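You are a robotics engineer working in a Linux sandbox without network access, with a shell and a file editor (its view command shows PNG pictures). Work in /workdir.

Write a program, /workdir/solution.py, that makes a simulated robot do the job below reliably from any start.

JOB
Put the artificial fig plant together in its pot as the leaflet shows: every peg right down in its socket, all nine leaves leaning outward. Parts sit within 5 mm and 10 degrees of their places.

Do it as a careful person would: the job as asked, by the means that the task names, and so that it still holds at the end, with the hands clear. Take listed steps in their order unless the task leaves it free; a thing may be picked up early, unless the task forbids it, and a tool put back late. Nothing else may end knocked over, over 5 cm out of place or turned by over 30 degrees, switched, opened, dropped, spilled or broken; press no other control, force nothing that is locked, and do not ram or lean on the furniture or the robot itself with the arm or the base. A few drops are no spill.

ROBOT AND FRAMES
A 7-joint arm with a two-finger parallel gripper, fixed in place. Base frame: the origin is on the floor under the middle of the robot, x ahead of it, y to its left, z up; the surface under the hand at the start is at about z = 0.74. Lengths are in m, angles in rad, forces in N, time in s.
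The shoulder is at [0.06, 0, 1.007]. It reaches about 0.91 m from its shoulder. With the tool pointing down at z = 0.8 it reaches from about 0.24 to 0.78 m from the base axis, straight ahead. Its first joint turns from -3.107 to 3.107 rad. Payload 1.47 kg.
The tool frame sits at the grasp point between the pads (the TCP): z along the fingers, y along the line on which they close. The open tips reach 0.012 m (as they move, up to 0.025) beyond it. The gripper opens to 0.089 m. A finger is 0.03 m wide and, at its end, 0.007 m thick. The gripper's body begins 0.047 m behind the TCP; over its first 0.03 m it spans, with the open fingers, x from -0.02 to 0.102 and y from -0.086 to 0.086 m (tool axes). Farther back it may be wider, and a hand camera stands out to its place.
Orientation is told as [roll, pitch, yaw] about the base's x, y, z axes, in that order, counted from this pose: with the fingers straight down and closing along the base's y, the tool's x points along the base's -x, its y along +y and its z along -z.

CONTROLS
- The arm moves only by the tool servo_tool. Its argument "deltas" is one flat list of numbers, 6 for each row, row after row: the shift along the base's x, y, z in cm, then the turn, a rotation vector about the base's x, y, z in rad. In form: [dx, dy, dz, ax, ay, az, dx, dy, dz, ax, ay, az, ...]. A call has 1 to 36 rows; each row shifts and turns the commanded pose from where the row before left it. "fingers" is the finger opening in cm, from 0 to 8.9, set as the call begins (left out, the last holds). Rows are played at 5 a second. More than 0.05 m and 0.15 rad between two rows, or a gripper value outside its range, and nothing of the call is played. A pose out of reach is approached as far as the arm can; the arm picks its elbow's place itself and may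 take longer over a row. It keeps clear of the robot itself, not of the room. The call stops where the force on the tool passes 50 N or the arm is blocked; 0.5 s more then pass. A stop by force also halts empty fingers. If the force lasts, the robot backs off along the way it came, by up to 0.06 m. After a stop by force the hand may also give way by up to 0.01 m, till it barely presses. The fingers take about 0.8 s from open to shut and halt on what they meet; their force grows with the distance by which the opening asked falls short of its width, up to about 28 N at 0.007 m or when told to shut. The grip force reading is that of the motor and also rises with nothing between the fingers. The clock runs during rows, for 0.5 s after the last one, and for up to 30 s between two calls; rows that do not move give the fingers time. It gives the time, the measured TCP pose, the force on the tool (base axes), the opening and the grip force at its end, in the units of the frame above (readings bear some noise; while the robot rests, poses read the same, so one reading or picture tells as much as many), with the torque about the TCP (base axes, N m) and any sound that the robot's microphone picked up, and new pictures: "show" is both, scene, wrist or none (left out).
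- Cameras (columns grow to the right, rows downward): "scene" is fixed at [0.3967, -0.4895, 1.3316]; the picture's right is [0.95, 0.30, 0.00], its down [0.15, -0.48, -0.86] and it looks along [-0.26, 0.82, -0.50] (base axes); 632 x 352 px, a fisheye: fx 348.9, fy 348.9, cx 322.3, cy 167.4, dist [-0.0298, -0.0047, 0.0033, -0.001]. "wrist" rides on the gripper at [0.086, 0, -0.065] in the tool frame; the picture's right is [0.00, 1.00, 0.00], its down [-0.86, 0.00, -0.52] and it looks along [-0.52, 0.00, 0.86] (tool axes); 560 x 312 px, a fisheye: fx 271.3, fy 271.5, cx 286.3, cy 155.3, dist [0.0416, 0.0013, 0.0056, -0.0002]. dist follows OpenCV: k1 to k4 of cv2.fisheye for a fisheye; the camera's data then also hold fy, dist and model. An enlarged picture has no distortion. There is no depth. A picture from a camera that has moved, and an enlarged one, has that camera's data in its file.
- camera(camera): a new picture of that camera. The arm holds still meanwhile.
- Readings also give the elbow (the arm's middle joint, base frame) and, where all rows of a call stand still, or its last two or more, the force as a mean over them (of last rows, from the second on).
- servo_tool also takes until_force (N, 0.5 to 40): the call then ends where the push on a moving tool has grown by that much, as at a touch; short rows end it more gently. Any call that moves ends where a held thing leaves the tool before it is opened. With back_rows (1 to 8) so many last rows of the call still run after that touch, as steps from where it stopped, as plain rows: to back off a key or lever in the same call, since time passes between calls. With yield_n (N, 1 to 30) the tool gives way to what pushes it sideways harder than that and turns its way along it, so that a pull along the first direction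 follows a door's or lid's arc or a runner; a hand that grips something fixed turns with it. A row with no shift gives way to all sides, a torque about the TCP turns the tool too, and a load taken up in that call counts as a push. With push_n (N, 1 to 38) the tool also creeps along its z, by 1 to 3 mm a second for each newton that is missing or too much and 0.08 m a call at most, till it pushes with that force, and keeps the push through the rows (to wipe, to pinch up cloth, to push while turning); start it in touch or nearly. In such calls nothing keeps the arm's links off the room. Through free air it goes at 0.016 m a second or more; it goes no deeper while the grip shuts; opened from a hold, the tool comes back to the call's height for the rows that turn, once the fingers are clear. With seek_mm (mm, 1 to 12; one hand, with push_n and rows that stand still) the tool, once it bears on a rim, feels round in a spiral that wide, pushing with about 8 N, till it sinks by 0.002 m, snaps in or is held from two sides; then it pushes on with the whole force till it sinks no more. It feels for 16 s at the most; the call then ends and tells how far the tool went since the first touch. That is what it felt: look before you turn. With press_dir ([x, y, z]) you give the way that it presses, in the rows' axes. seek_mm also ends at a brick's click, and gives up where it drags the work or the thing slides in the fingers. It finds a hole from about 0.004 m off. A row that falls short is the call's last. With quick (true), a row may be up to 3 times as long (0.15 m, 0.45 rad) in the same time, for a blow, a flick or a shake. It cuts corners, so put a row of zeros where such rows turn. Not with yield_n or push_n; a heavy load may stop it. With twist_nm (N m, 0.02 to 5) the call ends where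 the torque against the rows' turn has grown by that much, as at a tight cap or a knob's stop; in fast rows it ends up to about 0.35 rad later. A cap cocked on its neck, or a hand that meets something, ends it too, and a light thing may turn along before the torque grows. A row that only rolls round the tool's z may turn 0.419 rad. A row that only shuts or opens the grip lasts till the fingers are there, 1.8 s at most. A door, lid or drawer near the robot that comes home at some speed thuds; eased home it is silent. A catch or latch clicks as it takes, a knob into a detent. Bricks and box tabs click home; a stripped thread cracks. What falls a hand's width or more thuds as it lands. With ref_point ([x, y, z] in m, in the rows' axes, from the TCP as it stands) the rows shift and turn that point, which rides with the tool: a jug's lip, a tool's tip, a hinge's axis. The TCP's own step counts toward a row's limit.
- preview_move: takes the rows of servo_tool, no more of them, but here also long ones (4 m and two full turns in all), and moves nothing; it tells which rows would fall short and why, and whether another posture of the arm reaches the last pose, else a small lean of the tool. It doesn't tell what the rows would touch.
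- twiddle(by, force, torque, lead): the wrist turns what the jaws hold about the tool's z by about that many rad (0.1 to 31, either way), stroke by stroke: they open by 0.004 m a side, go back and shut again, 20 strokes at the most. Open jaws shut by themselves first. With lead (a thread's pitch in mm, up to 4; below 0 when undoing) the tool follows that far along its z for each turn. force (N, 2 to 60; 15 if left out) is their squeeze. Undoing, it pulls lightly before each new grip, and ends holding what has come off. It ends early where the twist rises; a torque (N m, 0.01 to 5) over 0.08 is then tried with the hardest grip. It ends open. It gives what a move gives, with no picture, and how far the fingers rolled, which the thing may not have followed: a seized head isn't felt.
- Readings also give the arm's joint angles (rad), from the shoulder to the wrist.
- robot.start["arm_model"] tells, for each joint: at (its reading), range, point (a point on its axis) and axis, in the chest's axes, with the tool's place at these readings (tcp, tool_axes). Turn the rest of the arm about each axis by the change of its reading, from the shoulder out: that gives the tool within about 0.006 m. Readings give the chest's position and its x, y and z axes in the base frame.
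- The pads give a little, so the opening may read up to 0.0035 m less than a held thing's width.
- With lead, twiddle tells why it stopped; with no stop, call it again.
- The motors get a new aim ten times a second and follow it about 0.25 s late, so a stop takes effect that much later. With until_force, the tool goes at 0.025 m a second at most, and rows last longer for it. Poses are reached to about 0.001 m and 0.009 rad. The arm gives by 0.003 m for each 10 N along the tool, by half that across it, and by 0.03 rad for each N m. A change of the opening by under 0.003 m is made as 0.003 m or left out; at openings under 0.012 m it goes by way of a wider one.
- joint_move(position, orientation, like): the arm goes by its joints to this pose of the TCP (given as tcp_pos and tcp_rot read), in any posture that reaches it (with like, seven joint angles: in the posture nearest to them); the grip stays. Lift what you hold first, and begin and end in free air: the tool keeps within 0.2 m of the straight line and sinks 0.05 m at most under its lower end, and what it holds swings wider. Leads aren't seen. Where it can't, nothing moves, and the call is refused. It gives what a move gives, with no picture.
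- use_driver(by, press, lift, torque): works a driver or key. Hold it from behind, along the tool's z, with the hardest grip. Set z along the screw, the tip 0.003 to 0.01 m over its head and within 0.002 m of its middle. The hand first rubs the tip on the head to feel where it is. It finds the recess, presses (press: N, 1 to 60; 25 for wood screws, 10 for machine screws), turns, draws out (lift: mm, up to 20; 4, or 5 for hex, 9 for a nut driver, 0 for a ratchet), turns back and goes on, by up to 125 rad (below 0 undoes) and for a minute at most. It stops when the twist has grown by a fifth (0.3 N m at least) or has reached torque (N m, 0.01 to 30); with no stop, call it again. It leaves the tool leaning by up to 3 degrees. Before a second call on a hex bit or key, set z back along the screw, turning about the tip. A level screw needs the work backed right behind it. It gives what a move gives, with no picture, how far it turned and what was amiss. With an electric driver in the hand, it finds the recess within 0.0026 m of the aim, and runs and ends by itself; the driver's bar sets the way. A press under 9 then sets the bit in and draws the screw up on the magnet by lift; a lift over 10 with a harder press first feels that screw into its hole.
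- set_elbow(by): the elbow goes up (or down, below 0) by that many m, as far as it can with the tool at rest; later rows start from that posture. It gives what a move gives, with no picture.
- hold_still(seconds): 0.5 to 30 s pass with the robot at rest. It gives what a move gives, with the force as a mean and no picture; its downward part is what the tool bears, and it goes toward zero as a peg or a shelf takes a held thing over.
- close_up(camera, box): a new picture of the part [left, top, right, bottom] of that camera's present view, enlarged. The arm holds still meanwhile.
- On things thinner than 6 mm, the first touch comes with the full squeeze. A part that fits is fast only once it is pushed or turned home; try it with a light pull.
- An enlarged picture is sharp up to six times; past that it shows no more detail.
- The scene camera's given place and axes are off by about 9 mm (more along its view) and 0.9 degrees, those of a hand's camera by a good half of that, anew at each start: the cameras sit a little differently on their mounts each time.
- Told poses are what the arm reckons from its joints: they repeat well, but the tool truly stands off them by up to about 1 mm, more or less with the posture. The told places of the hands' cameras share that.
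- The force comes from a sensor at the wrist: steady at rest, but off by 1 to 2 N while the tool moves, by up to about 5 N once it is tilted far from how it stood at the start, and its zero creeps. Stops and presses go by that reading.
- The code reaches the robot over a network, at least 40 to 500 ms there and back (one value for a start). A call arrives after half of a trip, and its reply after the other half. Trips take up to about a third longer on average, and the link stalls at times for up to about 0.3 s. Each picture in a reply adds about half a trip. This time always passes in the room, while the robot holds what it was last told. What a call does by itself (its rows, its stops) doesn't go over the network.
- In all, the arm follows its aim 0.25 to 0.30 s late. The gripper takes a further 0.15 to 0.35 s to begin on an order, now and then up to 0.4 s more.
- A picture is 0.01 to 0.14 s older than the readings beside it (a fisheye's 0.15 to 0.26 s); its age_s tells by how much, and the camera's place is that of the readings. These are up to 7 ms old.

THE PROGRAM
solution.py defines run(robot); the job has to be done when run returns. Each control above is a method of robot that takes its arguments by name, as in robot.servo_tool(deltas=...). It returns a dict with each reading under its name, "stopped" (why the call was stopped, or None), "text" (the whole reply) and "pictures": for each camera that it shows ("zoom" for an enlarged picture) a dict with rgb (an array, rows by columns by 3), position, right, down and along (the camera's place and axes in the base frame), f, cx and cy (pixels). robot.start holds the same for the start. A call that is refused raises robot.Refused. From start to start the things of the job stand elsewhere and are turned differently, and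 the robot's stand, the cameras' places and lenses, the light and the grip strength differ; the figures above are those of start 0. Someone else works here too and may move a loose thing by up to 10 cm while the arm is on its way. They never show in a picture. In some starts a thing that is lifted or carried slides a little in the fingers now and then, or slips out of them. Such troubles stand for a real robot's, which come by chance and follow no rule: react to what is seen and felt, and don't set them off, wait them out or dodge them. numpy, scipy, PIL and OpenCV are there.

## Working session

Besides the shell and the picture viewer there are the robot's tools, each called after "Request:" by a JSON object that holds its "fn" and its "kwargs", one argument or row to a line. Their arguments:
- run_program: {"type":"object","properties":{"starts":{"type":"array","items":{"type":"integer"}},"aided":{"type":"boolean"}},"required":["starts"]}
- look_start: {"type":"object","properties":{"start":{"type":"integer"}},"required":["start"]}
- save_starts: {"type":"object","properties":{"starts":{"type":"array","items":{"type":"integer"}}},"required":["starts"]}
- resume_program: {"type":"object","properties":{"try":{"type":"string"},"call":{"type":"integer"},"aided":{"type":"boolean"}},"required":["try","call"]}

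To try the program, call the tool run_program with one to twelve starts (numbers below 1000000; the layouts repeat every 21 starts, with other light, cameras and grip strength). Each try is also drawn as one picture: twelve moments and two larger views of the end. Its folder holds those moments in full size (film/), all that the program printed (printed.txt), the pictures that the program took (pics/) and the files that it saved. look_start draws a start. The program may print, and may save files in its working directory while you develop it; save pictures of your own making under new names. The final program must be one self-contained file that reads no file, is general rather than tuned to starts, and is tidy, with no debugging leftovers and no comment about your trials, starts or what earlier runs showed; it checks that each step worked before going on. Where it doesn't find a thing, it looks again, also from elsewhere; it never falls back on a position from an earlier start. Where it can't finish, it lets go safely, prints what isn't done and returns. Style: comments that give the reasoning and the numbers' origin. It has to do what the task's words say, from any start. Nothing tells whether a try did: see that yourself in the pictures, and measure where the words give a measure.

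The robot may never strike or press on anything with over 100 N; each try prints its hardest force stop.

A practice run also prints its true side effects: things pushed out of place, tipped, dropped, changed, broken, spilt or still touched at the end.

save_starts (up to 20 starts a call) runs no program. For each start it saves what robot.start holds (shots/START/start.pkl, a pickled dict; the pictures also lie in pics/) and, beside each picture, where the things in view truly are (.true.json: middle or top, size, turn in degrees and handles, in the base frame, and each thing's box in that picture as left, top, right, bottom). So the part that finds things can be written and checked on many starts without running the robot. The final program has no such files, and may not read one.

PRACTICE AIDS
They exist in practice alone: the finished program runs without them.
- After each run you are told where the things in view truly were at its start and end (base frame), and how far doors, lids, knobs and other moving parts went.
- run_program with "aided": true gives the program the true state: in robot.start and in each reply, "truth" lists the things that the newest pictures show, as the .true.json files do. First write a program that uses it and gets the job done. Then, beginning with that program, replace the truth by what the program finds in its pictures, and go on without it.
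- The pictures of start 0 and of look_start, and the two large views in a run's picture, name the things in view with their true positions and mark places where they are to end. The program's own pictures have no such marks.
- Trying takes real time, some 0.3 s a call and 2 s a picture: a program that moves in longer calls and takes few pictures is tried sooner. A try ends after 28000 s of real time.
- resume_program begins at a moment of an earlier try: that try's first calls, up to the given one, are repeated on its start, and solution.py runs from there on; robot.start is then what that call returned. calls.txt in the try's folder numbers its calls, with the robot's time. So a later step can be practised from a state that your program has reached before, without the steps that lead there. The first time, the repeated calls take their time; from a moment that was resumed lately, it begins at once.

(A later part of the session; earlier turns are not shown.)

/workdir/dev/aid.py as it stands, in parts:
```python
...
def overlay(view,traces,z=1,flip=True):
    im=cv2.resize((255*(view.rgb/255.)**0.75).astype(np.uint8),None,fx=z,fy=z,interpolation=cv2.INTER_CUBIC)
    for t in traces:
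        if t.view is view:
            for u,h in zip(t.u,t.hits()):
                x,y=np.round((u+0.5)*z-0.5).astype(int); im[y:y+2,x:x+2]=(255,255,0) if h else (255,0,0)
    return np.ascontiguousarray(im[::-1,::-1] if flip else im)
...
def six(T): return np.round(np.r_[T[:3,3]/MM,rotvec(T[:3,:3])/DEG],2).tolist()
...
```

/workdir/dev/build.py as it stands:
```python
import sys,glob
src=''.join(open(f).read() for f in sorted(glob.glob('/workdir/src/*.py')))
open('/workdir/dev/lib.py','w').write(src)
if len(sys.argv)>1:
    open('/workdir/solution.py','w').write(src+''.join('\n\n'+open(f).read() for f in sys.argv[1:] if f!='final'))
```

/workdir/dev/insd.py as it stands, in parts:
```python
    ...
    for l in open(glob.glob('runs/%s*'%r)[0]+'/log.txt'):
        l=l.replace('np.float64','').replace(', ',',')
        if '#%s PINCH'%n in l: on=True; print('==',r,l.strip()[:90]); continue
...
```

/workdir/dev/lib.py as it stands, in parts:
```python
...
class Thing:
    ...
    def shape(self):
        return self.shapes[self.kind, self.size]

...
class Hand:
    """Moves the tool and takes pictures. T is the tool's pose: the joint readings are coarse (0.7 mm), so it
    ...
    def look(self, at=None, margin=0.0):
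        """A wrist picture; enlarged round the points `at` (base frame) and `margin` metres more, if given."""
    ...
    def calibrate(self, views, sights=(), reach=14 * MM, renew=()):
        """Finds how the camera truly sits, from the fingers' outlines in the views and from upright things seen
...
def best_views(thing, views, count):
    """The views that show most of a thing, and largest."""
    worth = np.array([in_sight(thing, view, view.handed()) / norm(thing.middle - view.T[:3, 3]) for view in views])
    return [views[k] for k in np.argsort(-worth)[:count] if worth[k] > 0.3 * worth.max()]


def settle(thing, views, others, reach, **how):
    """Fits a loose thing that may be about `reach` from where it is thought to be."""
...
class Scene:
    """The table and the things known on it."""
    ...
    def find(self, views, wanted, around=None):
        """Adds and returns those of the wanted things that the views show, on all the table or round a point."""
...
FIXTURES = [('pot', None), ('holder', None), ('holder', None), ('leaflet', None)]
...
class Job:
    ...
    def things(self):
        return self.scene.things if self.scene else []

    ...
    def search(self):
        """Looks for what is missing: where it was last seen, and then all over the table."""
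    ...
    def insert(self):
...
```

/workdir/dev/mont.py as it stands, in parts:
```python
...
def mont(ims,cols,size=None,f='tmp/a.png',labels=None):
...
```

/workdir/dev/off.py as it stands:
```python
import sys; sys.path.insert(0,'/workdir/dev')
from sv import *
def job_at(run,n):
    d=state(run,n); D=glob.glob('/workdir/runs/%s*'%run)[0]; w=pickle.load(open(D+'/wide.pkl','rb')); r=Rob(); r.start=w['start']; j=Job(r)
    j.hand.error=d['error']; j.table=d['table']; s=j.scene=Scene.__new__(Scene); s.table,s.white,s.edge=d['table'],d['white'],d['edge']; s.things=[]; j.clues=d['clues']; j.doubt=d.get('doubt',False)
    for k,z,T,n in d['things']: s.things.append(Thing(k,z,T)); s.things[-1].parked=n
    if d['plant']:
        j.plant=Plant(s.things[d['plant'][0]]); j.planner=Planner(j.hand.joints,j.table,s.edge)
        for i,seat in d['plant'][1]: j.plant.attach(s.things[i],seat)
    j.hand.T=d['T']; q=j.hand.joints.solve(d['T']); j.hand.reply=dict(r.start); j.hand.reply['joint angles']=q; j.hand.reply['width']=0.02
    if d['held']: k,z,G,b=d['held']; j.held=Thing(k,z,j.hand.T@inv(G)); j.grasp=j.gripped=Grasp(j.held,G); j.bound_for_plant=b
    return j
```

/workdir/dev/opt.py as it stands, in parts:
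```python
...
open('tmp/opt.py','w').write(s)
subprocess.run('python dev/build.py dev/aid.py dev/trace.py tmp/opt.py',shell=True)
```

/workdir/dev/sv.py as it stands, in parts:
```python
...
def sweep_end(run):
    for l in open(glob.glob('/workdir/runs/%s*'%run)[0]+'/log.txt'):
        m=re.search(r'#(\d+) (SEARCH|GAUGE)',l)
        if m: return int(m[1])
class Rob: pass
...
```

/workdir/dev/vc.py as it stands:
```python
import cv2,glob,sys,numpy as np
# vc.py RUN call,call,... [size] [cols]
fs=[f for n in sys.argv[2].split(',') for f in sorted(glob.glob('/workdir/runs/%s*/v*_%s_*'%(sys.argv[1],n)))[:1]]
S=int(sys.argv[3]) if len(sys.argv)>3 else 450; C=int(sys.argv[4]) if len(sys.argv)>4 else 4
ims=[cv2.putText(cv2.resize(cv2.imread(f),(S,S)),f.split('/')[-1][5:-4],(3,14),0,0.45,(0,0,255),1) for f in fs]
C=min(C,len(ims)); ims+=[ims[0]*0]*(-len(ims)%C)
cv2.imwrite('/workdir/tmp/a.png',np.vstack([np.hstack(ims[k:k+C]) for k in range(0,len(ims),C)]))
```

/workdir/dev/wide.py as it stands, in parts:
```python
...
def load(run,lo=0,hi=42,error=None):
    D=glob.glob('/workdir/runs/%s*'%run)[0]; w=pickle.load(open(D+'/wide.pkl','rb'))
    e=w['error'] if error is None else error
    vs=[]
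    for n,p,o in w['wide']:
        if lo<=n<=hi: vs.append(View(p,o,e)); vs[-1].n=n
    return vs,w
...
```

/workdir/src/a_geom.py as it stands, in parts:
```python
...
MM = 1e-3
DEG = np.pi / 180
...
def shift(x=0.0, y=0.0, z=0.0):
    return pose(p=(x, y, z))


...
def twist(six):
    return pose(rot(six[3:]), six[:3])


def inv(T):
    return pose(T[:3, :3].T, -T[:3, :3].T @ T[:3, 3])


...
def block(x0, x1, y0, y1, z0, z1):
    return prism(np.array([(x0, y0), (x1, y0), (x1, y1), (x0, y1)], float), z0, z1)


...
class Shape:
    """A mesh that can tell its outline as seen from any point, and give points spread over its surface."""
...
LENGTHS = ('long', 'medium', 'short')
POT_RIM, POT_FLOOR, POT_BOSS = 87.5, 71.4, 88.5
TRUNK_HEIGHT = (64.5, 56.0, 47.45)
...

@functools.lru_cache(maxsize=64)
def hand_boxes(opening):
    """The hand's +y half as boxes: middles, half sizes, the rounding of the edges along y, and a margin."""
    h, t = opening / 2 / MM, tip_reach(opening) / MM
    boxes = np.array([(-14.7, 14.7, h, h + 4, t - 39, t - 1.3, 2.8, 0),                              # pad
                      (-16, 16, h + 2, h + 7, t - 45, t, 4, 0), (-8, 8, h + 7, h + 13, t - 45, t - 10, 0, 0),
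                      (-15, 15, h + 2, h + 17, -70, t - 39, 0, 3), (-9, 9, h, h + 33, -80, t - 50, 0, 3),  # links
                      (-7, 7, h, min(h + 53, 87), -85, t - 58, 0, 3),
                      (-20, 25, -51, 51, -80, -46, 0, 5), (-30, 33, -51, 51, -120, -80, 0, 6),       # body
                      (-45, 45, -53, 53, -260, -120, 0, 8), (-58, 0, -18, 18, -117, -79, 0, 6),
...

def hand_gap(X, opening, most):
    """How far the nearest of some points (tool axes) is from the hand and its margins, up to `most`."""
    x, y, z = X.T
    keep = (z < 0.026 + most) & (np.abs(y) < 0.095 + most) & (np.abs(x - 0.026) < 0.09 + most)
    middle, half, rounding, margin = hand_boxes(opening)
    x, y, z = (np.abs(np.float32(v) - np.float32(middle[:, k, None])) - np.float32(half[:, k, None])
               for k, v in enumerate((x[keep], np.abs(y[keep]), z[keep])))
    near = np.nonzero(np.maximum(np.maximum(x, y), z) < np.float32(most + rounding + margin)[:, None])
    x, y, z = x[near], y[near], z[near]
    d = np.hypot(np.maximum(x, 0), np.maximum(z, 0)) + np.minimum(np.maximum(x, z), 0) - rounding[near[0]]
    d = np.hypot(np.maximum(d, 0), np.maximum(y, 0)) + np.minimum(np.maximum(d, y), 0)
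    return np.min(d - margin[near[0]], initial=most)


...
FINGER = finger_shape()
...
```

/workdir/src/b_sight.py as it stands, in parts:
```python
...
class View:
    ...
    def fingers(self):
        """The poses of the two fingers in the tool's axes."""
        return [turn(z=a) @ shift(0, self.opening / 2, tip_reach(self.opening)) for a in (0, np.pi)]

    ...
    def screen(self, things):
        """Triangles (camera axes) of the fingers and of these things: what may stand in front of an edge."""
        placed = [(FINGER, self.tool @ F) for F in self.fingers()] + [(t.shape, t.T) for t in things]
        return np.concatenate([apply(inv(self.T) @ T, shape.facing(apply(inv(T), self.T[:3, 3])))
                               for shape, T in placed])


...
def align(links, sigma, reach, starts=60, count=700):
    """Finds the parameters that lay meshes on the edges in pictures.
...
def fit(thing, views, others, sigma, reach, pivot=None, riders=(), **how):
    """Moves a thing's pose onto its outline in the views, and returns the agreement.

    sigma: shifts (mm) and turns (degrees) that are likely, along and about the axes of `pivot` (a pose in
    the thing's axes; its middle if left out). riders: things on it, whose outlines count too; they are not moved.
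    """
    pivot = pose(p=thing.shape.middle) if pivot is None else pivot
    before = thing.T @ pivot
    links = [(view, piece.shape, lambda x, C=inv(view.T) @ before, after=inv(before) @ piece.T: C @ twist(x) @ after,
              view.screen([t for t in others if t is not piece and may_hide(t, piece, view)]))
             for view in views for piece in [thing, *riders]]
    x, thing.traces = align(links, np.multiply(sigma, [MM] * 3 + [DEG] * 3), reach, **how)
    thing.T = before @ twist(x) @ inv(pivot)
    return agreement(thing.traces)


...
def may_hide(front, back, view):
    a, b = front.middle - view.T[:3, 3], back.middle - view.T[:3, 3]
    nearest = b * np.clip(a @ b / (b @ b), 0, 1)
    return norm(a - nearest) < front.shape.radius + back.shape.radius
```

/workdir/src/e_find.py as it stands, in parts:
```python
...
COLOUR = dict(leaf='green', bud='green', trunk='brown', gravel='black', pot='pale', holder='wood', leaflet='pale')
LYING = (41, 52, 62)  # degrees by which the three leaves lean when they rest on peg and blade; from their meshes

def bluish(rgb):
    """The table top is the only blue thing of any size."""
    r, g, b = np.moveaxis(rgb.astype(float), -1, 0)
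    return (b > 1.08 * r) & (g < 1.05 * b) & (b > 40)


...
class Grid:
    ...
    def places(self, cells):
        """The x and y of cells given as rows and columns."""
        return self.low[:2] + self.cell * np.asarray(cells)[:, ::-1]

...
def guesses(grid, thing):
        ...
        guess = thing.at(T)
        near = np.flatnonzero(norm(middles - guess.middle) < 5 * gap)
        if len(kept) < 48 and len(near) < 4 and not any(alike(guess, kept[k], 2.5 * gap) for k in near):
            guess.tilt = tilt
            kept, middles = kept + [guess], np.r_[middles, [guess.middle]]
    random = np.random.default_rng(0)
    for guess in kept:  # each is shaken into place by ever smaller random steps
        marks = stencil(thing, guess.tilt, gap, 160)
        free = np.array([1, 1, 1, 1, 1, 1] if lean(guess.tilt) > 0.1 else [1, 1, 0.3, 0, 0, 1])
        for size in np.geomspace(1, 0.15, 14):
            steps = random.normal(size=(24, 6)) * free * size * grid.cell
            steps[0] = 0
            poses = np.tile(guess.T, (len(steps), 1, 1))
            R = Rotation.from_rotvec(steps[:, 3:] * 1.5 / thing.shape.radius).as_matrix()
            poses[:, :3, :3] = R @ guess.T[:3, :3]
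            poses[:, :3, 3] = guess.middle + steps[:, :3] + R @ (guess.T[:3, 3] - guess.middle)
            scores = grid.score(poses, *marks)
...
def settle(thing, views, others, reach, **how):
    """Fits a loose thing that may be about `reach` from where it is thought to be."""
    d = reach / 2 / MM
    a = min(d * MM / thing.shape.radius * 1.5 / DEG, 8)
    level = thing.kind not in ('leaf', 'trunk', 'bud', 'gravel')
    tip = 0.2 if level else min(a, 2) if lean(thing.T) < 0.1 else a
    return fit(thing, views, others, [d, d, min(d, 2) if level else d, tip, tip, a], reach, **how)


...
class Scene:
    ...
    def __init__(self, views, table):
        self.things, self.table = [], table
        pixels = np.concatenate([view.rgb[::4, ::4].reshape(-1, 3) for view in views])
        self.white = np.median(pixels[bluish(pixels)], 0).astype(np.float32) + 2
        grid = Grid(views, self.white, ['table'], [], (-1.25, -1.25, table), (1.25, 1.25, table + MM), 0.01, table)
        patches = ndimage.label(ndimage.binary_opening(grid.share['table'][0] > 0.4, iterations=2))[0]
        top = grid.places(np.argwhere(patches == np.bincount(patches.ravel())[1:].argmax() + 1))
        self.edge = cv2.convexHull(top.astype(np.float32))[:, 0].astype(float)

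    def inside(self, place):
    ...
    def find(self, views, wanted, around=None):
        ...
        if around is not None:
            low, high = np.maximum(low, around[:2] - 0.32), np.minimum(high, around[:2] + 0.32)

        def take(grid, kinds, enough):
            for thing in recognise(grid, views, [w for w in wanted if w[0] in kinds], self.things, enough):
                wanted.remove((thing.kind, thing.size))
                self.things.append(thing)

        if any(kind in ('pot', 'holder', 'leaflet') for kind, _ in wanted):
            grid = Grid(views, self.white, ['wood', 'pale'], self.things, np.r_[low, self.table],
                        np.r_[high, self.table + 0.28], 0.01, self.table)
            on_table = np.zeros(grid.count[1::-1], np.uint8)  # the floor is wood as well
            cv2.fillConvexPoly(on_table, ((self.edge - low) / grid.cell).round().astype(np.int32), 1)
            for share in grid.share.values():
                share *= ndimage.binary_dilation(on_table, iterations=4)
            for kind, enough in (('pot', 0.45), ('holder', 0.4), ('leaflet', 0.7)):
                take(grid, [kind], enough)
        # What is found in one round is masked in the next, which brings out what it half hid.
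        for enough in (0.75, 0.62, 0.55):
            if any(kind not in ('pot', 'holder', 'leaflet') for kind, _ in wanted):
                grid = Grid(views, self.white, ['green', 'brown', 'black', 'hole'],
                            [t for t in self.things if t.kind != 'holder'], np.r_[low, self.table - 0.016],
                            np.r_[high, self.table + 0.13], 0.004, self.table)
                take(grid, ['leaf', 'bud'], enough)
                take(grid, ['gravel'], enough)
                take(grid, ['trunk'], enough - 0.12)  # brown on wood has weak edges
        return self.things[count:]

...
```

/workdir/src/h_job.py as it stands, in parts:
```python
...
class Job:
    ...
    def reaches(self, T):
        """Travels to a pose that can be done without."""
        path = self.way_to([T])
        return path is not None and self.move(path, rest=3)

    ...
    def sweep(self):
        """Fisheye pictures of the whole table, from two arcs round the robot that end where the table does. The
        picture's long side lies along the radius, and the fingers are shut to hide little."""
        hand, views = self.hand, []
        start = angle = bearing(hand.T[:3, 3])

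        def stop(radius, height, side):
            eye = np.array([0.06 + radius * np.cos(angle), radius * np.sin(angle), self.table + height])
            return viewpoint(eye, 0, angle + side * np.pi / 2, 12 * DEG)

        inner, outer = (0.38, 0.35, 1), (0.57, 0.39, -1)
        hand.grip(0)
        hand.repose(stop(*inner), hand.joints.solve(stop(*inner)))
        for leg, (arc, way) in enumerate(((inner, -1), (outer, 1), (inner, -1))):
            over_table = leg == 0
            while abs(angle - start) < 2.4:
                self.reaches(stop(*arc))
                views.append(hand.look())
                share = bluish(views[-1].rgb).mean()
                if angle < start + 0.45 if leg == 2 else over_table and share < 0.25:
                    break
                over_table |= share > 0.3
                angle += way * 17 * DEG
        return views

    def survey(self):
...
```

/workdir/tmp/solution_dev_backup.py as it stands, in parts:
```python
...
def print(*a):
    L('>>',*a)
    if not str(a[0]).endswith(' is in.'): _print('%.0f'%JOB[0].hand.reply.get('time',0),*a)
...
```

```bash
cd /workdir; dev/lg 021_start42 "#4([3-7][0-9]) .*(TAKE|PINCH|PARK|truth|things|>>|LET_GO)" 250; dev/lg 021_start47 "#1([3-7][0-9]) .*(TAKE|PINCH|PARK|truth|>>|LET_GO|left the)" 150; dev/lg 021_start42 "#(7[5-9]|8[0-6]) " 130 | grep -v "@"; dev/lg 021_start44 "#(5[1-9]|60) " 130 | grep -v "@"
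```

```text
 865.9 #438 things holder [0.425 0.202 0.752] 0; holder [ 0.418 -0.444 0.751] 0; leaflet [ 0.787 -0.313 0.875] 0; small leaf [ 0.413 -0.538 0.745] 64; bud [ 0.347 -0.541 0.781] 2; small leaf [0.403 0.503 0.751] 126; missing []
 865.9 #438 TAKE small leaf [ 0.399 -0.502 0.752] tilt 64 False
 889.0 #450 PINCH small leaf [ 0.4 -0.499 0.752] tilt 64 spin 180 pitch -72
 890.8 #452 truth small plastic leaf [0.414,-0.538,0.792] 64
 893.3 #453 PARK
 893.3 #454 truth small plastic leaf [0.447,0.357,1.062] 62
 902.5 #455 truth small plastic leaf [0.4,0.392,0.792] 61
 905.7 #457 truth small plastic leaf [0.401,0.392,0.752] 61
 908.5 #458 truth small plastic leaf [0.402,0.391,0.746] 61
 910.7 #458 LET_GO 0.0203
 915.4 #461 TAKE small leaf [0.361 0.39 0.749] tilt 62 True
 937.9 #474 PINCH small leaf [0.36 0.39 0.748] tilt 61 spin -0 pitch 15
 942.0 #478 truth small plastic leaf [0.524,-0.157,1.11] 2
 221.9 #130 PINCH small leaf [0.445 0.111 0.75 ] tilt 63 spin -168 pitch -60
 223.3 #132 truth small plastic leaf [0.485,0.115,0.789] 63
 225.5 #133 PARK
 225.5 #134 servo 12 {} p [0.4911,0.0734,0.8214] F [1.0,0.1,0.3] w 0.0 stopped in row 6: the held thing left the tool; the commanded pose is now the m
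 225.5 #134 truth small plastic leaf [0.506,0.08,0.745] 63
 227.8 #134 >> Setback: the small leaf slipped out of the fingers.
 254.3 #147 TAKE medium leaf [0.574 0.311 0.765] tilt 4 False
 273.3 #159 PINCH medium leaf [0.574 0.31 0.766] tilt 4 spin 180 pitch -24
 274.5 #161 truth medium plastic leaf [0.606,0.339,0.845] 3
 276.7 #162 PARK
 276.7 #163 truth medium plastic leaf [0.625,-0.035,0.806] 37
 282.1 #165 truth medium plastic leaf [0.625,-0.036,0.766] 37
 284.5 #166 truth medium plastic leaf [0.625,-0.036,0.76] 37
 286.5 #166 LET_GO 0.0203
 286.5 #167 truth medium plastic leaf [0.619,-0.033,0.744] 52
 290.5 #169 TAKE large leaf [0.404 0.536 0.753] tilt 41 True
 148.8 #75 servo 23 {'until_force': 5} p [0.5054,-0.1146,0.8436] F [-0.2,-0.2,0.6] w 0.0327 STOP19
 148.8 #75 truth gravel bed [0.506,-0.116,0.82] 0
 154.0 #76 fit pot r3.0 a 0.96 [0.18,0.12,0.06,0.04,-0.01,-0.0]
 154.0 #76 fit gravel bed r2.0 a 0.79 [0.44,0.14,-0.09,-0.13,-0.96,-0.19]
 154.0 #76 fit gravel bed r8.0 a 0.82 [0.33,0.05,-1.53,1.35,-0.94,-0.03]
 154.0 #76 offset [0.21,0.46,0.13] rot [0.6,0.3,0.1]
 154.0 #76 LET_GO 0.04410000000000001
 154.0 #77 servo 1 {'fingers': 4.41} p [0.5054,-0.1146,0.8435] F [0.0,-0.3,0.2] w 0.0444 
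 156.2 #78 servo 11 {} p [0.5049,-0.1146,0.888] F [0.0,-0.2,0.0] w 0.0444 
 159.2 #79 fit pot r6.0 a 0.96 [-0.16,-0.24,0.07,-0.04,-0.01,0.0]
 159.2 #79 fit gravel bed r3.0 a 0.90 [0.82,-0.29,0.88,0.24,-0.17,-0.28]
 159.2 #79 sits gravel bed [0.82,-0.29,0.88,0.24,-0.17,-0.28] lean 0.4
 159.2 #79 >> The gravel bed is in.
 159.2 #79 TAKE long trunk [0.36 0.014 0.759] tilt 0 True
 159.2 #80 servo 15 {'fingers': 3.16} p [0.2805,0.0245,0.9168] F [0.1,-0.3,0.1] w 0.0312 
 164.1 #82 fit long trunk r6.0 a 0.97 [1.03,-0.76,-0.58,0.01,0.03,0.51]
 164.1 #83 servo 28 {'fingers': 3.16} p [0.3593,0.0161,0.8803] F [-0.1,-0.2,0.2] w 0.0312 
 164.1 #83 truth long trunk piece [0.3,-0.068,0.769] 70
 171.4 #84 fit long trunk r4.0 a 0.53 [0.97,0.09] [-0.08,-0.11,-0.22,0.02,-0.01,0.0]
 171.4 #84 >> Setback: the long trunk has moved.
 171.4 #84 SEARCH
 171.4 #85 servo 2 {} p [0.3591,0.0146,0.8805] F [0.0,-0.1,0.0] w 0.0312 
 173.0 #86 servo 1 {'fingers': 0.0} p [0.3591,0.0147,0.8805] F [0.0,-0.1,-0.1] w 0.0 
 87.6 #51 fit pot r8.0 a 0.72 [0.56,0.93,0.88,0.52] [-0.25,0.25,0.67,-0.18,0.05,0.01]
 87.6 #52 servo 1 {'fingers': 2.0} p [0.5514,-0.0929,0.9191] F [0.0,-0.1,-0.1] w 0.0199 
 89.4 #53 camera [-0.44,-2.91,-7.84,-0.22,-0.16,-0.12] table 0.7405
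 89.4 #53 potyaw 82.9 true 83.0
 89.4 #53 TAKE gravel bed [ 0.37 -0.151 0.74 ] tilt 1 True
 89.4 #54 servo 36 {'fingers': 4.91} p [0.2987,-0.1168,0.8535] F [-0.2,0.0,-0.1] w 0.0488 
 98.7 #55 servo 5 {'fingers': 4.91} p [0.2983,-0.1166,0.8541] F [0.0,0.0,-0.4] w 0.0488 
 100.4 #57 fit gravel bed r6.0 a 0.96 [-0.27,-0.1,1.35,-0.63,-0.7,1.5]
 100.4 #58 servo 5 {'fingers': 4.91} p [0.3702,-0.1509,0.8182] F [-0.1,-0.3,-0.2] w 0.0488 
 100.4 #58 truth gravel bed [0.411,-0.12,0.748] 0
 102.6 #59 fit gravel bed r4.0 a 0.54 [0.96,0.13] [0.01,0.0,-0.02,-0.01,-0.01,0.2]
 102.6 #59 >> Setback: the gravel bed has moved.
 102.6 #59 SEARCH
 102.6 #60 servo 2 {} p [0.3687,-0.1515,0.8193] F [0.0,0.1,0.1] w 0.0488 
```

```bash
cd /workdir; cat > dev/slide.py <<'E'
import sys,glob,re
import numpy as np
for d in sorted(sum((glob.glob('runs/%s*'%p) for p in sys.argv[1:]),[])):
    name=None; touched=False; last={}
    for l in open(d+'/log.txt'):
        m=re.search(r'PINCH (\w+ ?\w*)',l)
        if m: name=m[1].strip(); touched=False; continue
        if 'LET_GO' in l or 'slipped' in l: name=None
        if 'stopped in row' in l: touched=True
        m=name and re.search(r'#(\d+)\s+fit %s r([\d.]+) a ([\d.]+)\s+(\[.*\])'%name,l)
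        if m and not touched:
            x=np.array(eval(m[4])); a=float(m[3])
            if m[2]=='2.0': last=(a,x)
            if (m[2]=='2.0' and a>0.8 or m[2]=='8.0' and a>last[0]+0.08) and (np.abs(x[:3]).max()>0.9 or abs(x[4])>2.5): print(d[9:],m[1],name,m[2],last[0],a,x.tolist())
E
python dev/slide.py 021; dev/lg 021_start42 "#(4[89][0-9]|5[0-9][0-9]) .*(TAKE|PINCH|PARK|truth small|>>|LET_GO)" 110 | head -50; dev/lg 021_start46 ">>|left the" 110 | head -12
```

```text
start42 113 long trunk 2.0 0.97 0.97 [1.28, -0.05, -0.0, -0.94, -0.2, 0.48]
start42 115 long trunk 2.0 0.94 0.94 [1.31, -0.06, 0.03, -0.87, -0.28, 0.45]
start42 117 long trunk 2.0 0.96 0.96 [1.27, -0.06, 0.04, -0.82, -0.13, 0.43]
start42 119 long trunk 2.0 0.96 0.96 [1.26, -0.04, 0.04, -0.75, -0.1, 0.42]
start42 121 long trunk 2.0 0.96 0.96 [1.26, -0.04, 0.04, -0.75, -0.11, 0.42]
start42 160 small leaf 2.0 0.97 0.97 [-1.51, -0.0, -0.08, 0.48, -1.14, -0.1]
start42 288 medium leaf 2.0 0.88 0.88 [1.07, 0.04, 0.01, -0.02, 0.08, -0.08]
start42 296 medium leaf 2.0 0.81 0.81 [1.05, -0.05, 0.01, 0.25, 0.66, -0.0]
start45 719 short trunk 8.0 0.78 0.9 [0.39, -0.02, -1.9, -0.31, -4.76, 0.07]
 951.8 #481 truth small plastic leaf [0.523,-0.159,1.037] 2
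 956.6 #483 truth small plastic leaf [0.522,-0.16,1.03] 2
 963.0 #489 truth small plastic leaf [0.523,-0.161,1.012] 2
 968.4 #490 LET_GO 0.0173
 970.7 #492 truth small plastic leaf [0.52,-0.164,1.011] 2
 973.7 #493 >> The small leaf is in.
 973.7 #493 TAKE small leaf [0.399 0.463 0.751] tilt 126 False
 989.5 #502 PINCH small leaf [0.4 0.466 0.753] tilt 125 spin -0 pitch -180
 991.7 #504 truth small plastic leaf [0.405,0.505,0.799] 125
 994.1 #505 PARK
 994.1 #506 truth small plastic leaf [0.327,0.397,0.834] 120
1003.2 #508 truth small plastic leaf [0.328,0.397,0.795] 120
1006.2 #509 truth small plastic leaf [0.328,0.398,0.789] 120
1008.4 #509 LET_GO 0.0203
1008.4 #510 truth small plastic leaf [0.312,0.423,0.745] 63
1012.8 #512 TAKE small leaf [0.291 0.455 0.75 ] tilt 62 False
1030.3 #521 PINCH small leaf [0.29 0.455 0.749] tilt 62 spin 168 pitch -60
1032.2 #523 truth small plastic leaf [0.312,0.423,0.79] 63
1034.6 #524 PARK
1034.6 #525 truth small plastic leaf [0.36,0.412,0.791] 62
1038.7 #527 truth small plastic leaf [0.36,0.412,0.752] 61
1041.5 #528 truth small plastic leaf [0.36,0.412,0.745] 61
1043.7 #528 LET_GO 0.0203
1048.1 #531 TAKE small leaf [0.319 0.41 0.749] tilt 62 True
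1070.7 #544 PINCH small leaf [0.318 0.411 0.748] tilt 61 spin -0 pitch 15
1074.8 #548 truth small plastic leaf [0.462,-0.096,1.112] 1
1083.5 #549 truth small plastic leaf [0.459,-0.103,1.113] 0
1085.5 #551 truth small plastic leaf [0.456,-0.103,1.035] 1
1090.5 #553 truth small plastic leaf [0.458,-0.103,1.029] 0
1093.0 #555 truth small plastic leaf [0.459,-0.104,1.011] 0
1097.9 #556 LET_GO 0.0173
1103.2 #559 >> The small leaf is in.
1103.2 #559 TAKE bud [ 0.346 -0.541 0.762] tilt 2 True
1125.6 #571 PINCH bud [ 0.348 -0.539 0.764] tilt 0 spin 120 pitch -0
1152.6 #586 LET_GO 0.0207
1157.6 #589 >> The bud is in.
 147.8 #82 >> Setback: the hand met something.
 225.6 #126 >> Setback: the hand met something.
 266.4 #144 >> Setback: the pot had moved.
 305.2 #161 >> Setback: the pot had moved.
 316.1 #168 servo 15 {} p [0.5198,0.0765,1.0009] F [0.5,0.3,-0.1] w 0.0 stopped in row 12: the held thing left
 319.3 #168 >> Setback: the gravel bed slipped out of the fingers.
 383.1 #204 >> Setback: the fingers did not close on the gravel bed.
 431.9 #233 >> Setback: the fingers did not close on the gravel bed.
 472.1 #255 >> Setback: the gravel bed has moved.
 520.6 #283 >> Setback: the fingers did not close on the gravel bed.
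 568.1 #311 >> Setback: the fingers did not close on the gravel bed.
 615.5 #339 >> Setback: the fingers did not close on the gravel bed.<string>:1: SyntaxWarning: list indices must be integers or slices, not tuple; perhaps you missed a comma?
Traceback (most recent call last):
  File "/workdir/dev/slide.py", line 12, in <module>
    x=np.array(eval(m[4])); a=float(m[3])
               ~~~~^^^^^^
  File "<string>", line 1, in <module>
TypeError: list indices must be integers or slices, not tuple
```

```bash
cd /workdir; sed -i 's/a (\[\\d.\]+)\\s+(\\\[.\*\\\])/a ([\\d.]+)  (\\[.*\\])/' dev/slide.py; python dev/slide.py 021 | tail -n +10; dev/lg 021_start46 "#(16[6-9]|19[0-9]|20[0-4]) .*(truth|servo.*finger|PINCH|fit)" 130; python dev/vc.py 021_start46 195,197,199,201,203 400 3
```

```text
start47 65 gravel bed 8.0 0.36 0.95 [3.2, 0.05, 1.85, -0.28, 1.5, -0.1]
start49 267 large leaf 8.0 0.7 0.8 [0.36, -0.08, 1.05, 3.86, 2.24, 3.26]
start51 229 large leaf 8.0 0.64 0.77 [0.12, 0.1, 1.29, -0.58, 0.06, -1.68]
start51 231 large leaf 8.0 0.62 0.75 [0.01, 0.12, 1.31, -0.6, 0.69, -1.59]
start51 233 large leaf 8.0 0.61 0.7 [0.08, 0.12, 0.91, -0.63, 0.57, -1.72]
start51 235 large leaf 8.0 0.59 0.71 [0.09, 0.13, 1.05, -0.74, 0.5, -1.68]
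start51 237 large leaf 8.0 0.61 0.72 [0.07, 0.12, 1.05, -0.71, 0.67, -1.66]
 312.0 #166 truth gravel bed [0.597,0.104,0.971] 14
 316.1 #168 truth gravel bed [0.447,0.013,0.766] 148
 316.1 #168 truth long trunk piece [0.34,0.055,0.765] 52
 319.3 #169 truth gravel bed [0.452,-0.002,0.748] 180
 319.3 #169 truth long trunk piece [0.307,0.035,0.756] 70
 355.1 #190 servo 36 {'fingers': 4.91} p [0.5314,0.0049,0.8694] F [0.2,0.8,-0.1] w 0.049 
 365.8 #191 servo 7 {'fingers': 4.91} p [0.5329,0.0027,0.8625] F [-0.1,0.6,-0.2] w 0.049 
 368.0 #193 fit gravel bed r6.0 a 0.75 [-0.3,-1.03,1.95,0.89,0.74,1.01]
 368.0 #194 servo 6 {'fingers': 4.91} p [0.4535,-0.0022,0.828] F [0.0,0.5,-0.3] w 0.049 
 370.6 #195 fit gravel bed r4.0 a 0.67 [0.74,0.6] [0.03,-0.01,-0.07,0.3,0.22,0.13]
 373.5 #197 fit gravel bed r2.0 a 0.64 [0.75,0.53] [0.03,-0.0,0.09,-0.07,-0.03,0.07]
 375.9 #199 fit gravel bed r1.5 a 0.65 [0.75,0.54] [0.02,0.08,0.09,-0.0,-0.11,-0.07]
 377.7 #201 fit gravel bed r1.5 a 0.64 [0.75,0.52] [-0.02,-0.06,-0.1,0.05,0.11,-0.05]
 379.6 #202 PINCH gravel bed [ 0.452 -0.003 0.75 ] tilt 1 spin -60 pitch -0
 379.6 #203 servo 1 {'fingers': 0.0} p [0.4528,-0.002,0.7836] F [-0.1,0.4,-0.5] w 0.0 
 381.6 #204 servo 1 {'fingers': 4.91} p [0.4528,-0.002,0.7836] F [0.0,0.5,-0.5] w 0.0486 
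```

View /workdir/tmp/a.png

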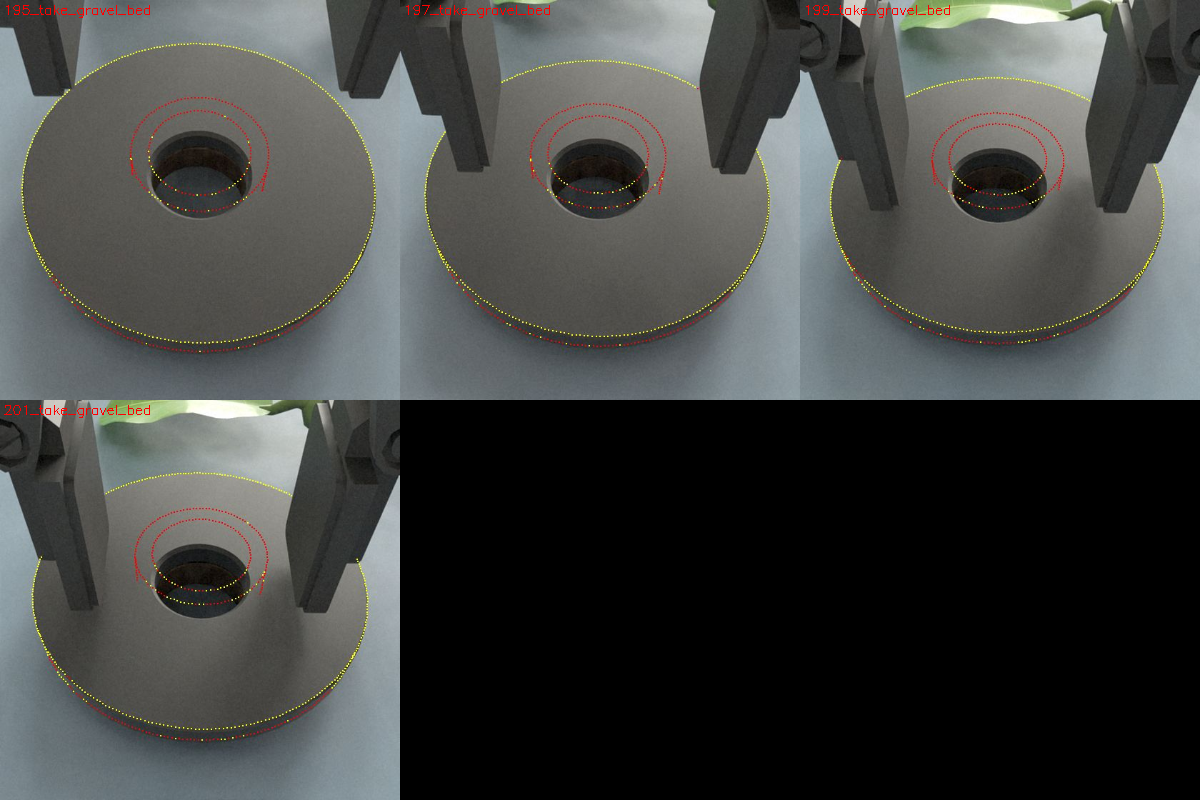

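```bash
cd /workdir; cp -r src src_bak_021; python - <<'E'
import re
def sub(f,a,b,n=1):
    s=open(f).read(); assert s.count(a)>=1,(f,a); open(f,'w').write(s.replace(a,b) if n==0 else s.replace(a,b,n))
A='src/a_geom.py';B='src/b_sight.py';E_='src/e_find.py';H='src/h_job.py'
sub(A,'87.5, 71.4, 88.5','87.5, 72.0, 88.5')
sub(A,'''def hand_gap(X, opening, most):''','''@functools.lru_cache(maxsize=64)
def links_shape(opening):
    """The links behind the fingers and the body, roughly: they hide most of a held leaf's blade."""
    middle, half = (part[3:7] / MM for part in hand_boxes(opening)[:2])
    return Shape([block(*np.c_[m * (1, side, 1) - h, m * (1, side, 1) + h].ravel())
                  for m, h in zip(middle, half + (2, 0, 2)) for side in (1, -1)])


def hand_gap(X, opening, most):''')
sub(B,'''        """Triangles (camera axes) of the fingers and of these things: what may stand in front of an edge."""
        placed = [(FINGER, self.tool @ F) for F in self.fingers()] + [(t.shape, t.T) for t in things]
''','''        """Triangles (camera axes) of the hand and of these things: what may stand in front of an edge."""
        placed = [(FINGER, self.tool @ F) for F in self.fingers()] + [(links_shape(self.opening), self.tool)]
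        placed += [(t.shape, t.T) for t in things]
''')
sub(B,'''    links = [(view, piece.shape, lambda x, C=inv(view.T) @ before, after=inv(before) @ piece.T: C @ twist(x) @ after,
              view.screen([t for t in others if t is not piece and may_hide(t, piece, view)]))
             for view in views for piece in [thing, *riders]]
    x, thing.traces = align(links, np.multiply(sigma, [MM] * 3 + [DEG] * 3), reach, **how)
    thing.T = before @ twist(x) @ inv(pivot)
''','''
    def place(k, C, after, x):  # the arm's poses err by up to 1 mm, so all views but the last may shift a little
        return shift(*x[6 + 2 * k:8 + 2 * k]) @ C @ twist(x[:6]) @ after

    links = [(view, piece.shape, functools.partial(place, k, inv(view.T) @ before, inv(before) @ piece.T),
              view.screen([t for t in others if t is not piece and may_hide(t, piece, view)]))
             for k, view in enumerate(views) for piece in [thing, *riders]]
    sigma = np.r_[np.multiply(sigma, [MM] * 3 + [DEG] * 3), np.full(2 * len(views) - 2, 0.5 * MM)]
    x, thing.traces = align(links, sigma, reach, **how)
    thing.T = before @ twist(x[:6]) @ inv(pivot)
''')
sub(E_,'''        top = grid.places(np.argwhere(patches == np.bincount(patches.ravel())[1:].argmax() + 1))
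        self.edge = cv2.convexHull(top.astype(np.float32))[:, 0].astype(float)
''','''        areas = np.bincount(patches.ravel()) * (np.arange(patches.max() + 1) > 0)
        # The things on it may cut the top into patches; stray blue elsewhere is small or far from the largest.
        near = np.unique(patches[ndimage.distance_transform_edt(patches != areas.argmax()) < 0.25 / grid.cell])
        top = grid.places(np.argwhere(np.isin(patches, near[areas[near] * grid.cell ** 2 > 0.012])))
        self.edge = cv2.convexHull(top.astype(np.float32))[:, 0].astype(float)
''')
sub(H,'''        for leg, (arc, way) in enumerate(((inner, -1), (outer, 1), (inner, -1))):
            over_table = leg == 0
            while abs(angle - start) < 2.4:
                self.reaches(stop(*arc))
                views.append(hand.look())
                share = bluish(views[-1].rgb).mean()
                if angle < start + 0.45 if leg == 2 else over_table and share < 0.25:
                    break
                over_table |= share > 0.3
                angle += way * 17 * DEG
        return views
''','''        # The top fills 0.25 to 0.5 of a picture from over it, and under 0.1 once the outer arc has left it.
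        for arc, way, ended in ((inner, -1, lambda blue: blue < 0.2), (outer, 1, lambda blue: blue < 0.12 and angle > start),
                                (inner, -1, lambda blue: angle < start + 0.45)):
            while True:
                self.reaches(stop(*arc))
                views.append(hand.look())
                if ended(bluish(views[-1].rgb).mean()) or way * (angle - start) > 2.1:
                    break
                angle += way * 17 * DEG
        return views
''')
E
python dev/build.py; (OMP_NUM_THREADS=1 python dev/sv.py 021_start42 021_start44 021_start45 021_start46 021_start47 > tmp/o1.txt 2>&1 &  OMP_NUM_THREADS=1 python dev/sv.py 021_start48 021_start49 021_start50 021_start51 021_start52 > tmp/o2.txt 2>&1; wait); cat tmp/o1.txt tmp/o2.txt | sed 's/np.float64//g'
```

```text
021_start42 20 views 9s edge [ 0.22 -0.71] [0.91 0.51] ['long trunk [0.354 0.009] 14mm', 'medium trunk [0.42  0.269] 13mm', 'short trunk [0.386 0.406] 13mm'] weak [('short trunk', (0.63))]
021_start44 20 views 9s edge [ 0.27 -0.66] [0.96 0.56] ['medium trunk [0.462 0.099] 13mm'] weak []
021_start45 8 views 15s edge [ 0.06 -0.16] [1.08 0.75] ['long trunk [0.123 0.415] MISSING', 'large leaf [0.449 0.658] 31mm', 'large leaf [0.195 0.697] MISSING', 'large leaf [0.065 0.743] MISSING', 'medium trunk [0.264 0.497] MISSING', 'short trunk [0.299 0.444] 59mm'] weak [('short trunk', (0.59)), ('medium trunk', (0.47))]
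021_start46 20 views 8s edge [ 0.27 -0.56] [0.96 0.66] ['pot [0.545 0.135] 8mm', 'short trunk [0.337 0.61 ] 13mm', 'bud [ 0.381 -0.36 ] 6mm'] weak [('pot', (0.46)), ('holder', (0.64)), ('holder', (0.63))]
021_start47 18 views 10s edge [-0.24 -0.17] [1.1  1.14] ['medium trunk [0.059 0.438] 12mm'] weak []
021_start48 20 views 10s edge [ 0.27 -0.66] [0.96 0.56] [] weak []
021_start49 20 views 10s edge [ 0.27 -0.56] [0.96 0.66] ['long trunk [0.359 0.187] 15mm', 'medium trunk [0.571 0.409] 12mm'] weak []
021_start50 22 views 10s edge [ 0.22 -0.56] [0.91 0.66] ['long trunk [0.299 0.19 ] 17mm', 'medium trunk [0.398 0.561] 15mm'] weak [('holder', (0.59))]
021_start51 20 views 9s edge [ 0.22 -0.66] [0.91 0.56] ['long trunk [0.286 0.127] 16mm', 'medium trunk [0.327 0.455] 12mm'] weak [('holder', (0.65))]
021_start52 24 views 9s edge [ 0.22 -0.66] [0.91 0.56] ['long trunk [0.689 0.357] 15mm', 'medium trunk [0.364 0.232] 13mm'] weak []
```

```bash
cd /workdir; cat > tmp/w5.py <<'E'
import sys; sys.path.insert(0,'dev')
from off import *
import lib; from mont import mont
exec(open('dev/aid.py').read())
run=sys.argv[1]
vs,w=load(run,0,sweep_end(run)); r=Rob(); r.start=w['start']; h=Hand(r); print('final',six(w['error']))
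print(h.calibrate([h.lens]),six(h.error))
for v in vs: v.T=v.told@h.error
sc=Scene(vs,0.74); sc.find(vs,FIXTURES[:3]); print([(t.name,t.middle.round(3),round(t.agreement,2)) for t in sc.things])
p=sc.things[0]; ims=[overlay(t.view,[t],2,False) for t in p.traces]
print(h.calibrate([h.lens, vs[0]], [(t, best_views(t, vs, 6)) for t in sc.things], 6 * MM, vs),six(h.error))
for t in sc.things: print(t.name,settle(t, best_views(t, vs, 4), sc.things, 2 * MM, starts=4),t.middle.round(3))
def crop(im,t):
    c=(t.u.mean(0)*2).astype(int); c=np.clip(c,160,np.array(im.shape[1::-1])-160); return im[c[1]-160:c[1]+160,c[0]-160:c[0]+160]
mont([crop(overlay(t.view,[t],2,False),t) for t in p.traces],4,320)
E
python tmp/w5.py 021_start46 | sed 's/np.float64//g'
```

```text
final [4.6, -0.58, -12.33, -0.63, -0.21, -0.43]
0.953168044077135 [4.6, 1.26, -12.38, 0.12, -0.08, -0.45]
[('pot', array([0.544, 0.131, 0.793]), (0.46)), ('holder', array([0.476, 0.348, 0.755]), (0.64)), ('holder', array([ 0.464, -0.271,  0.747]), (0.63))]
0.6956632006086736 [4.92, 0.04, -11.94, -0.56, -0.13, -0.14]
pot 0.5255102040816326 [0.543 0.132 0.791]
holder 0.8090909090909091 [0.477 0.351 0.751]
holder 0.8082448469706434 [ 0.464 -0.274  0.75 ]
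```

View /workdir/tmp/a.png

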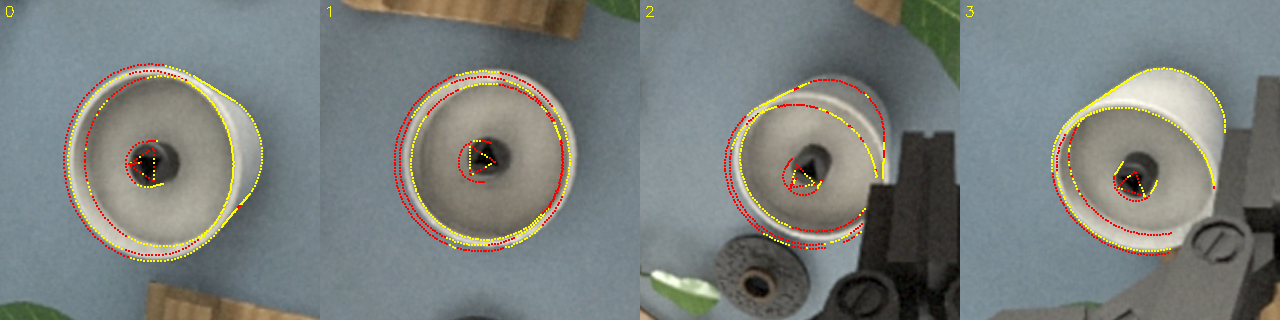

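```bash
cd /workdir; cat > dev/ed.py <<'E'
A='src/a_geom.py';B='src/b_sight.py';C='src/c_arm.py';D='src/d_room.py';E_='src/e_find.py';F='src/f_plan.py';G='src/g_plant.py';H='src/h_job.py'
def sub(f,a,b):
    s=open(f).read(); assert s.count(a)==1,(f,s.count(a),a); open(f,'w').write(s.replace(a,b))
E
python - <<'E'
exec(open('dev/ed.py').read())
sub(E_,"[1, 1, 0.3, 0, 0, 1])","[1, 1, 0.3 * (thing.kind in PARTS), 0, 0, 1])")
sub(E_,"    level = thing.kind not in ('leaf', 'trunk', 'bud', 'gravel')\n","    level = thing.kind not in PARTS\n")
sub(E_,"LYING = (41","PARTS = ('gravel', 'trunk', 'leaf', 'bud')\nLYING = (41")
sub(E_,"if any(kind in ('pot', 'holder', 'leaflet') for kind, _ in wanted):","if any(kind not in PARTS for kind, _ in wanted):")
sub(E_,"if any(kind not in ('pot', 'holder', 'leaflet') for kind, _ in wanted):","if any(kind in PARTS for kind, _ in wanted):")
E
python dev/build.py; python tmp/w5.py 021_start46 | sed 's/np.float64//g'; python tmp/w5.py 021_start42 | sed 's/np.float64//g'; python tmp/w5.py 021_start50 | sed 's/np.float64//g'; ls tmp/*.pkl | head -30 | tr '\n' ' '; ls runs/01[0-4]* -d | tr '\n' ' '; ls runs/010_start21; cat tmp/p1.py | head -50
```

```text
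final [4.6, -0.58, -12.33, -0.63, -0.21, -0.43]
0.953168044077135 [4.6, 1.26, -12.38, 0.12, -0.08, -0.45]
[('pot', array([0.545, 0.134, 0.781]), (0.81)), ('holder', array([0.476, 0.348, 0.755]), (0.64)), ('holder', array([ 0.464, -0.271,  0.747]), (0.63))]
0.7994470972606182 [4.9, 0.05, -11.94, -0.55, -0.13, -0.16]
pot 0.9518760195758564 [0.546 0.135 0.783]
holder 0.8077922077922078 [0.477 0.351 0.751]
holder 0.8069956277326671 [ 0.464 -0.274  0.75 ]
final [-0.15, 0.39, -7.9, 0.36, 0.05, 0.0]
0.9269005847953217 [-0.23, 1.35, -7.44, 0.63, 0.18, -0.07]
[('pot', array([ 0.505, -0.118,  0.784]), (0.87)), ('holder', array([0.425, 0.202, 0.752]), (0.78)), ('holder', array([ 0.418, -0.443,  0.751]), (0.74))]
0.7497040018943879 [0.43, 1.01, -7.23, 0.44, 0.03, 0.24]
pot 0.8349735049205148 [ 0.505 -0.118  0.784]
holder 0.78295524218271 [0.425 0.202 0.752]
holder 0.7361376673040153 [ 0.418 -0.444  0.751]
final [-5.06, -5.79, -0.06, -0.14, -0.23, -0.24]
0.9477611940298507 [-5.39, -4.76, 0.38, 0.32, 0.05, -0.26]
[('pot', array([0.519, 0.091, 0.782]), (0.89)), ('holder', array([0.423, 0.357, 0.752]), (0.74)), ('holder', array([ 0.474, -0.265,  0.749]), (0.59))]
0.75790213064856 [-5.15, -5.37, 0.71, -0.08, -0.08, -0.27]
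pot 0.9355852317360566 [0.519 0.092 0.784]
holder 0.8500842223469961 [0.423 0.356 0.751]
holder 0.6552162849872774 [ 0.474 -0.265  0.751]
tmp/found21.pkl tmp/found22.pkl tmp/found23.pkl tmp/found24.pkl tmp/found25.pkl tmp/found26.pkl tmp/found27.pkl tmp/found28.pkl tmp/found29.pkl tmp/found30.pkl tmp/found31.pkl tmp/found33.pkl tmp/found34.pkl tmp/found35.pkl tmp/found36.pkl tmp/found37.pkl tmp/found38.pkl tmp/found40.pkl tmp/p1.pkl tmp/p2.pkl tmp/p3.pkl tmp/p4.pkl tmp/p5.pkl runs/010_start21 runs/010_start22 runs/010_start23 runs/010_start24 runs/010_start25 runs/010_start26 runs/010_start27 runs/010_start28 runs/010_start29 runs/010_start30 runs/012_start24 runs/013_start26 runs/013_start31 runs/013_start33 runs/013_start34 runs/013_start35 runs/013_start36 runs/013_start37 runs/013_start38 runs/013_start40 runs/014_start1 calls.txt
film
film.png
pics
printed.txt
solution.py
survey.pkl
import sys,time,pickle,glob; sys.path.insert(0,'/workdir/dev')
sys.argv,ARG=sys.argv[:1],sys.argv[1:]; __name__='x'
exec(open('tmp/top.py').read())
SURV={int(f.split('start')[1].split('/')[0]):f for f in sorted(glob.glob('/workdir/runs/01[0-3]*/survey.pkl'))}
def desc(p):
    G=p.grasp.G; z=-G[:3,2]; y=G[:3,1]; psi=np.degrees(np.arctan2(-y[0],y[1])); zz=turn(z=-psi*DEG)[:3,:3]@z; beta=np.degrees(np.arctan2(-zz[0],zz[2]))
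    return '%.1f(s%d p%d l%d)'%(p.cost,round(psi),round(beta),np.degrees(np.arccos(-(p.part.T@G)[2,2])))
ims=[]
for s in eval(ARG[0]):
    things,hull,err=loadf(s); J=Joints(pickle.load(open(SURV[s],'rb'))['start']); P=Planner(J,0.74,hull[:,0]*MM)
    plant=Plant([t for t in things if t.kind=='pot'][0]); out=[]; t0=time.time(); ex=[]
    try:
      for kind,size in STEPS:
        for k in range(12):
            o=Order(P,plant,things); part,go=o.next(kind,size)
            if go:
                p=o.into_plant(part); seat=inv(plant.base(part).T)@p.end; out.append(part.name[:1]+part.kind[0].upper()+(desc(p) if p.cost>2 else '')); part.T=p.end@turn(y=DROOP*(part.kind=='leaf')); plant.attach(part,seat); break
            p=o.aside(part); nat=lambda E: E if part.kind!='leaf' else shift(E[0,3],E[1,3],0.74)@turn(z=bearing(E[:3,:3]@turn(y=-LYING[part.size]*DEG)[:3,0]))@rests(part)[5][0]
            E=P.parking(part,p.grasp,o.without(part),lambda E:o.later(part,E)); out.append('[ASIDE '+part.name+str(part.T[:2,3].round(2))+desc(p)+' tilt %d>%d sw%d roll %d'%(lean(part.T)/DEG,lean(E)/DEG,apart(p.grasp.G,p.grasp.approach)[1]/DEG,np.degrees(np.arcsin(E[2,1])))+str(E[:2,3].round(2))+']'); part.T=settled(part,E); part.parked+=1; ex.append(part.T[:3,3])
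    except Setback as e: out.append('FAIL '+str(e))
    print(s,'%.0fs'%(time.time()-t0),*out,flush=True)
    if len(ARG)>1:
        print([(t.name,t.T[:3,3].round(3),round(lean(t.T)/DEG),t.parked) for t in things if t not in plant.parts and t.kind=='leaf']); ims.append(topview(things,hull,sc=500))
if ims: mont(ims,2,950)
```

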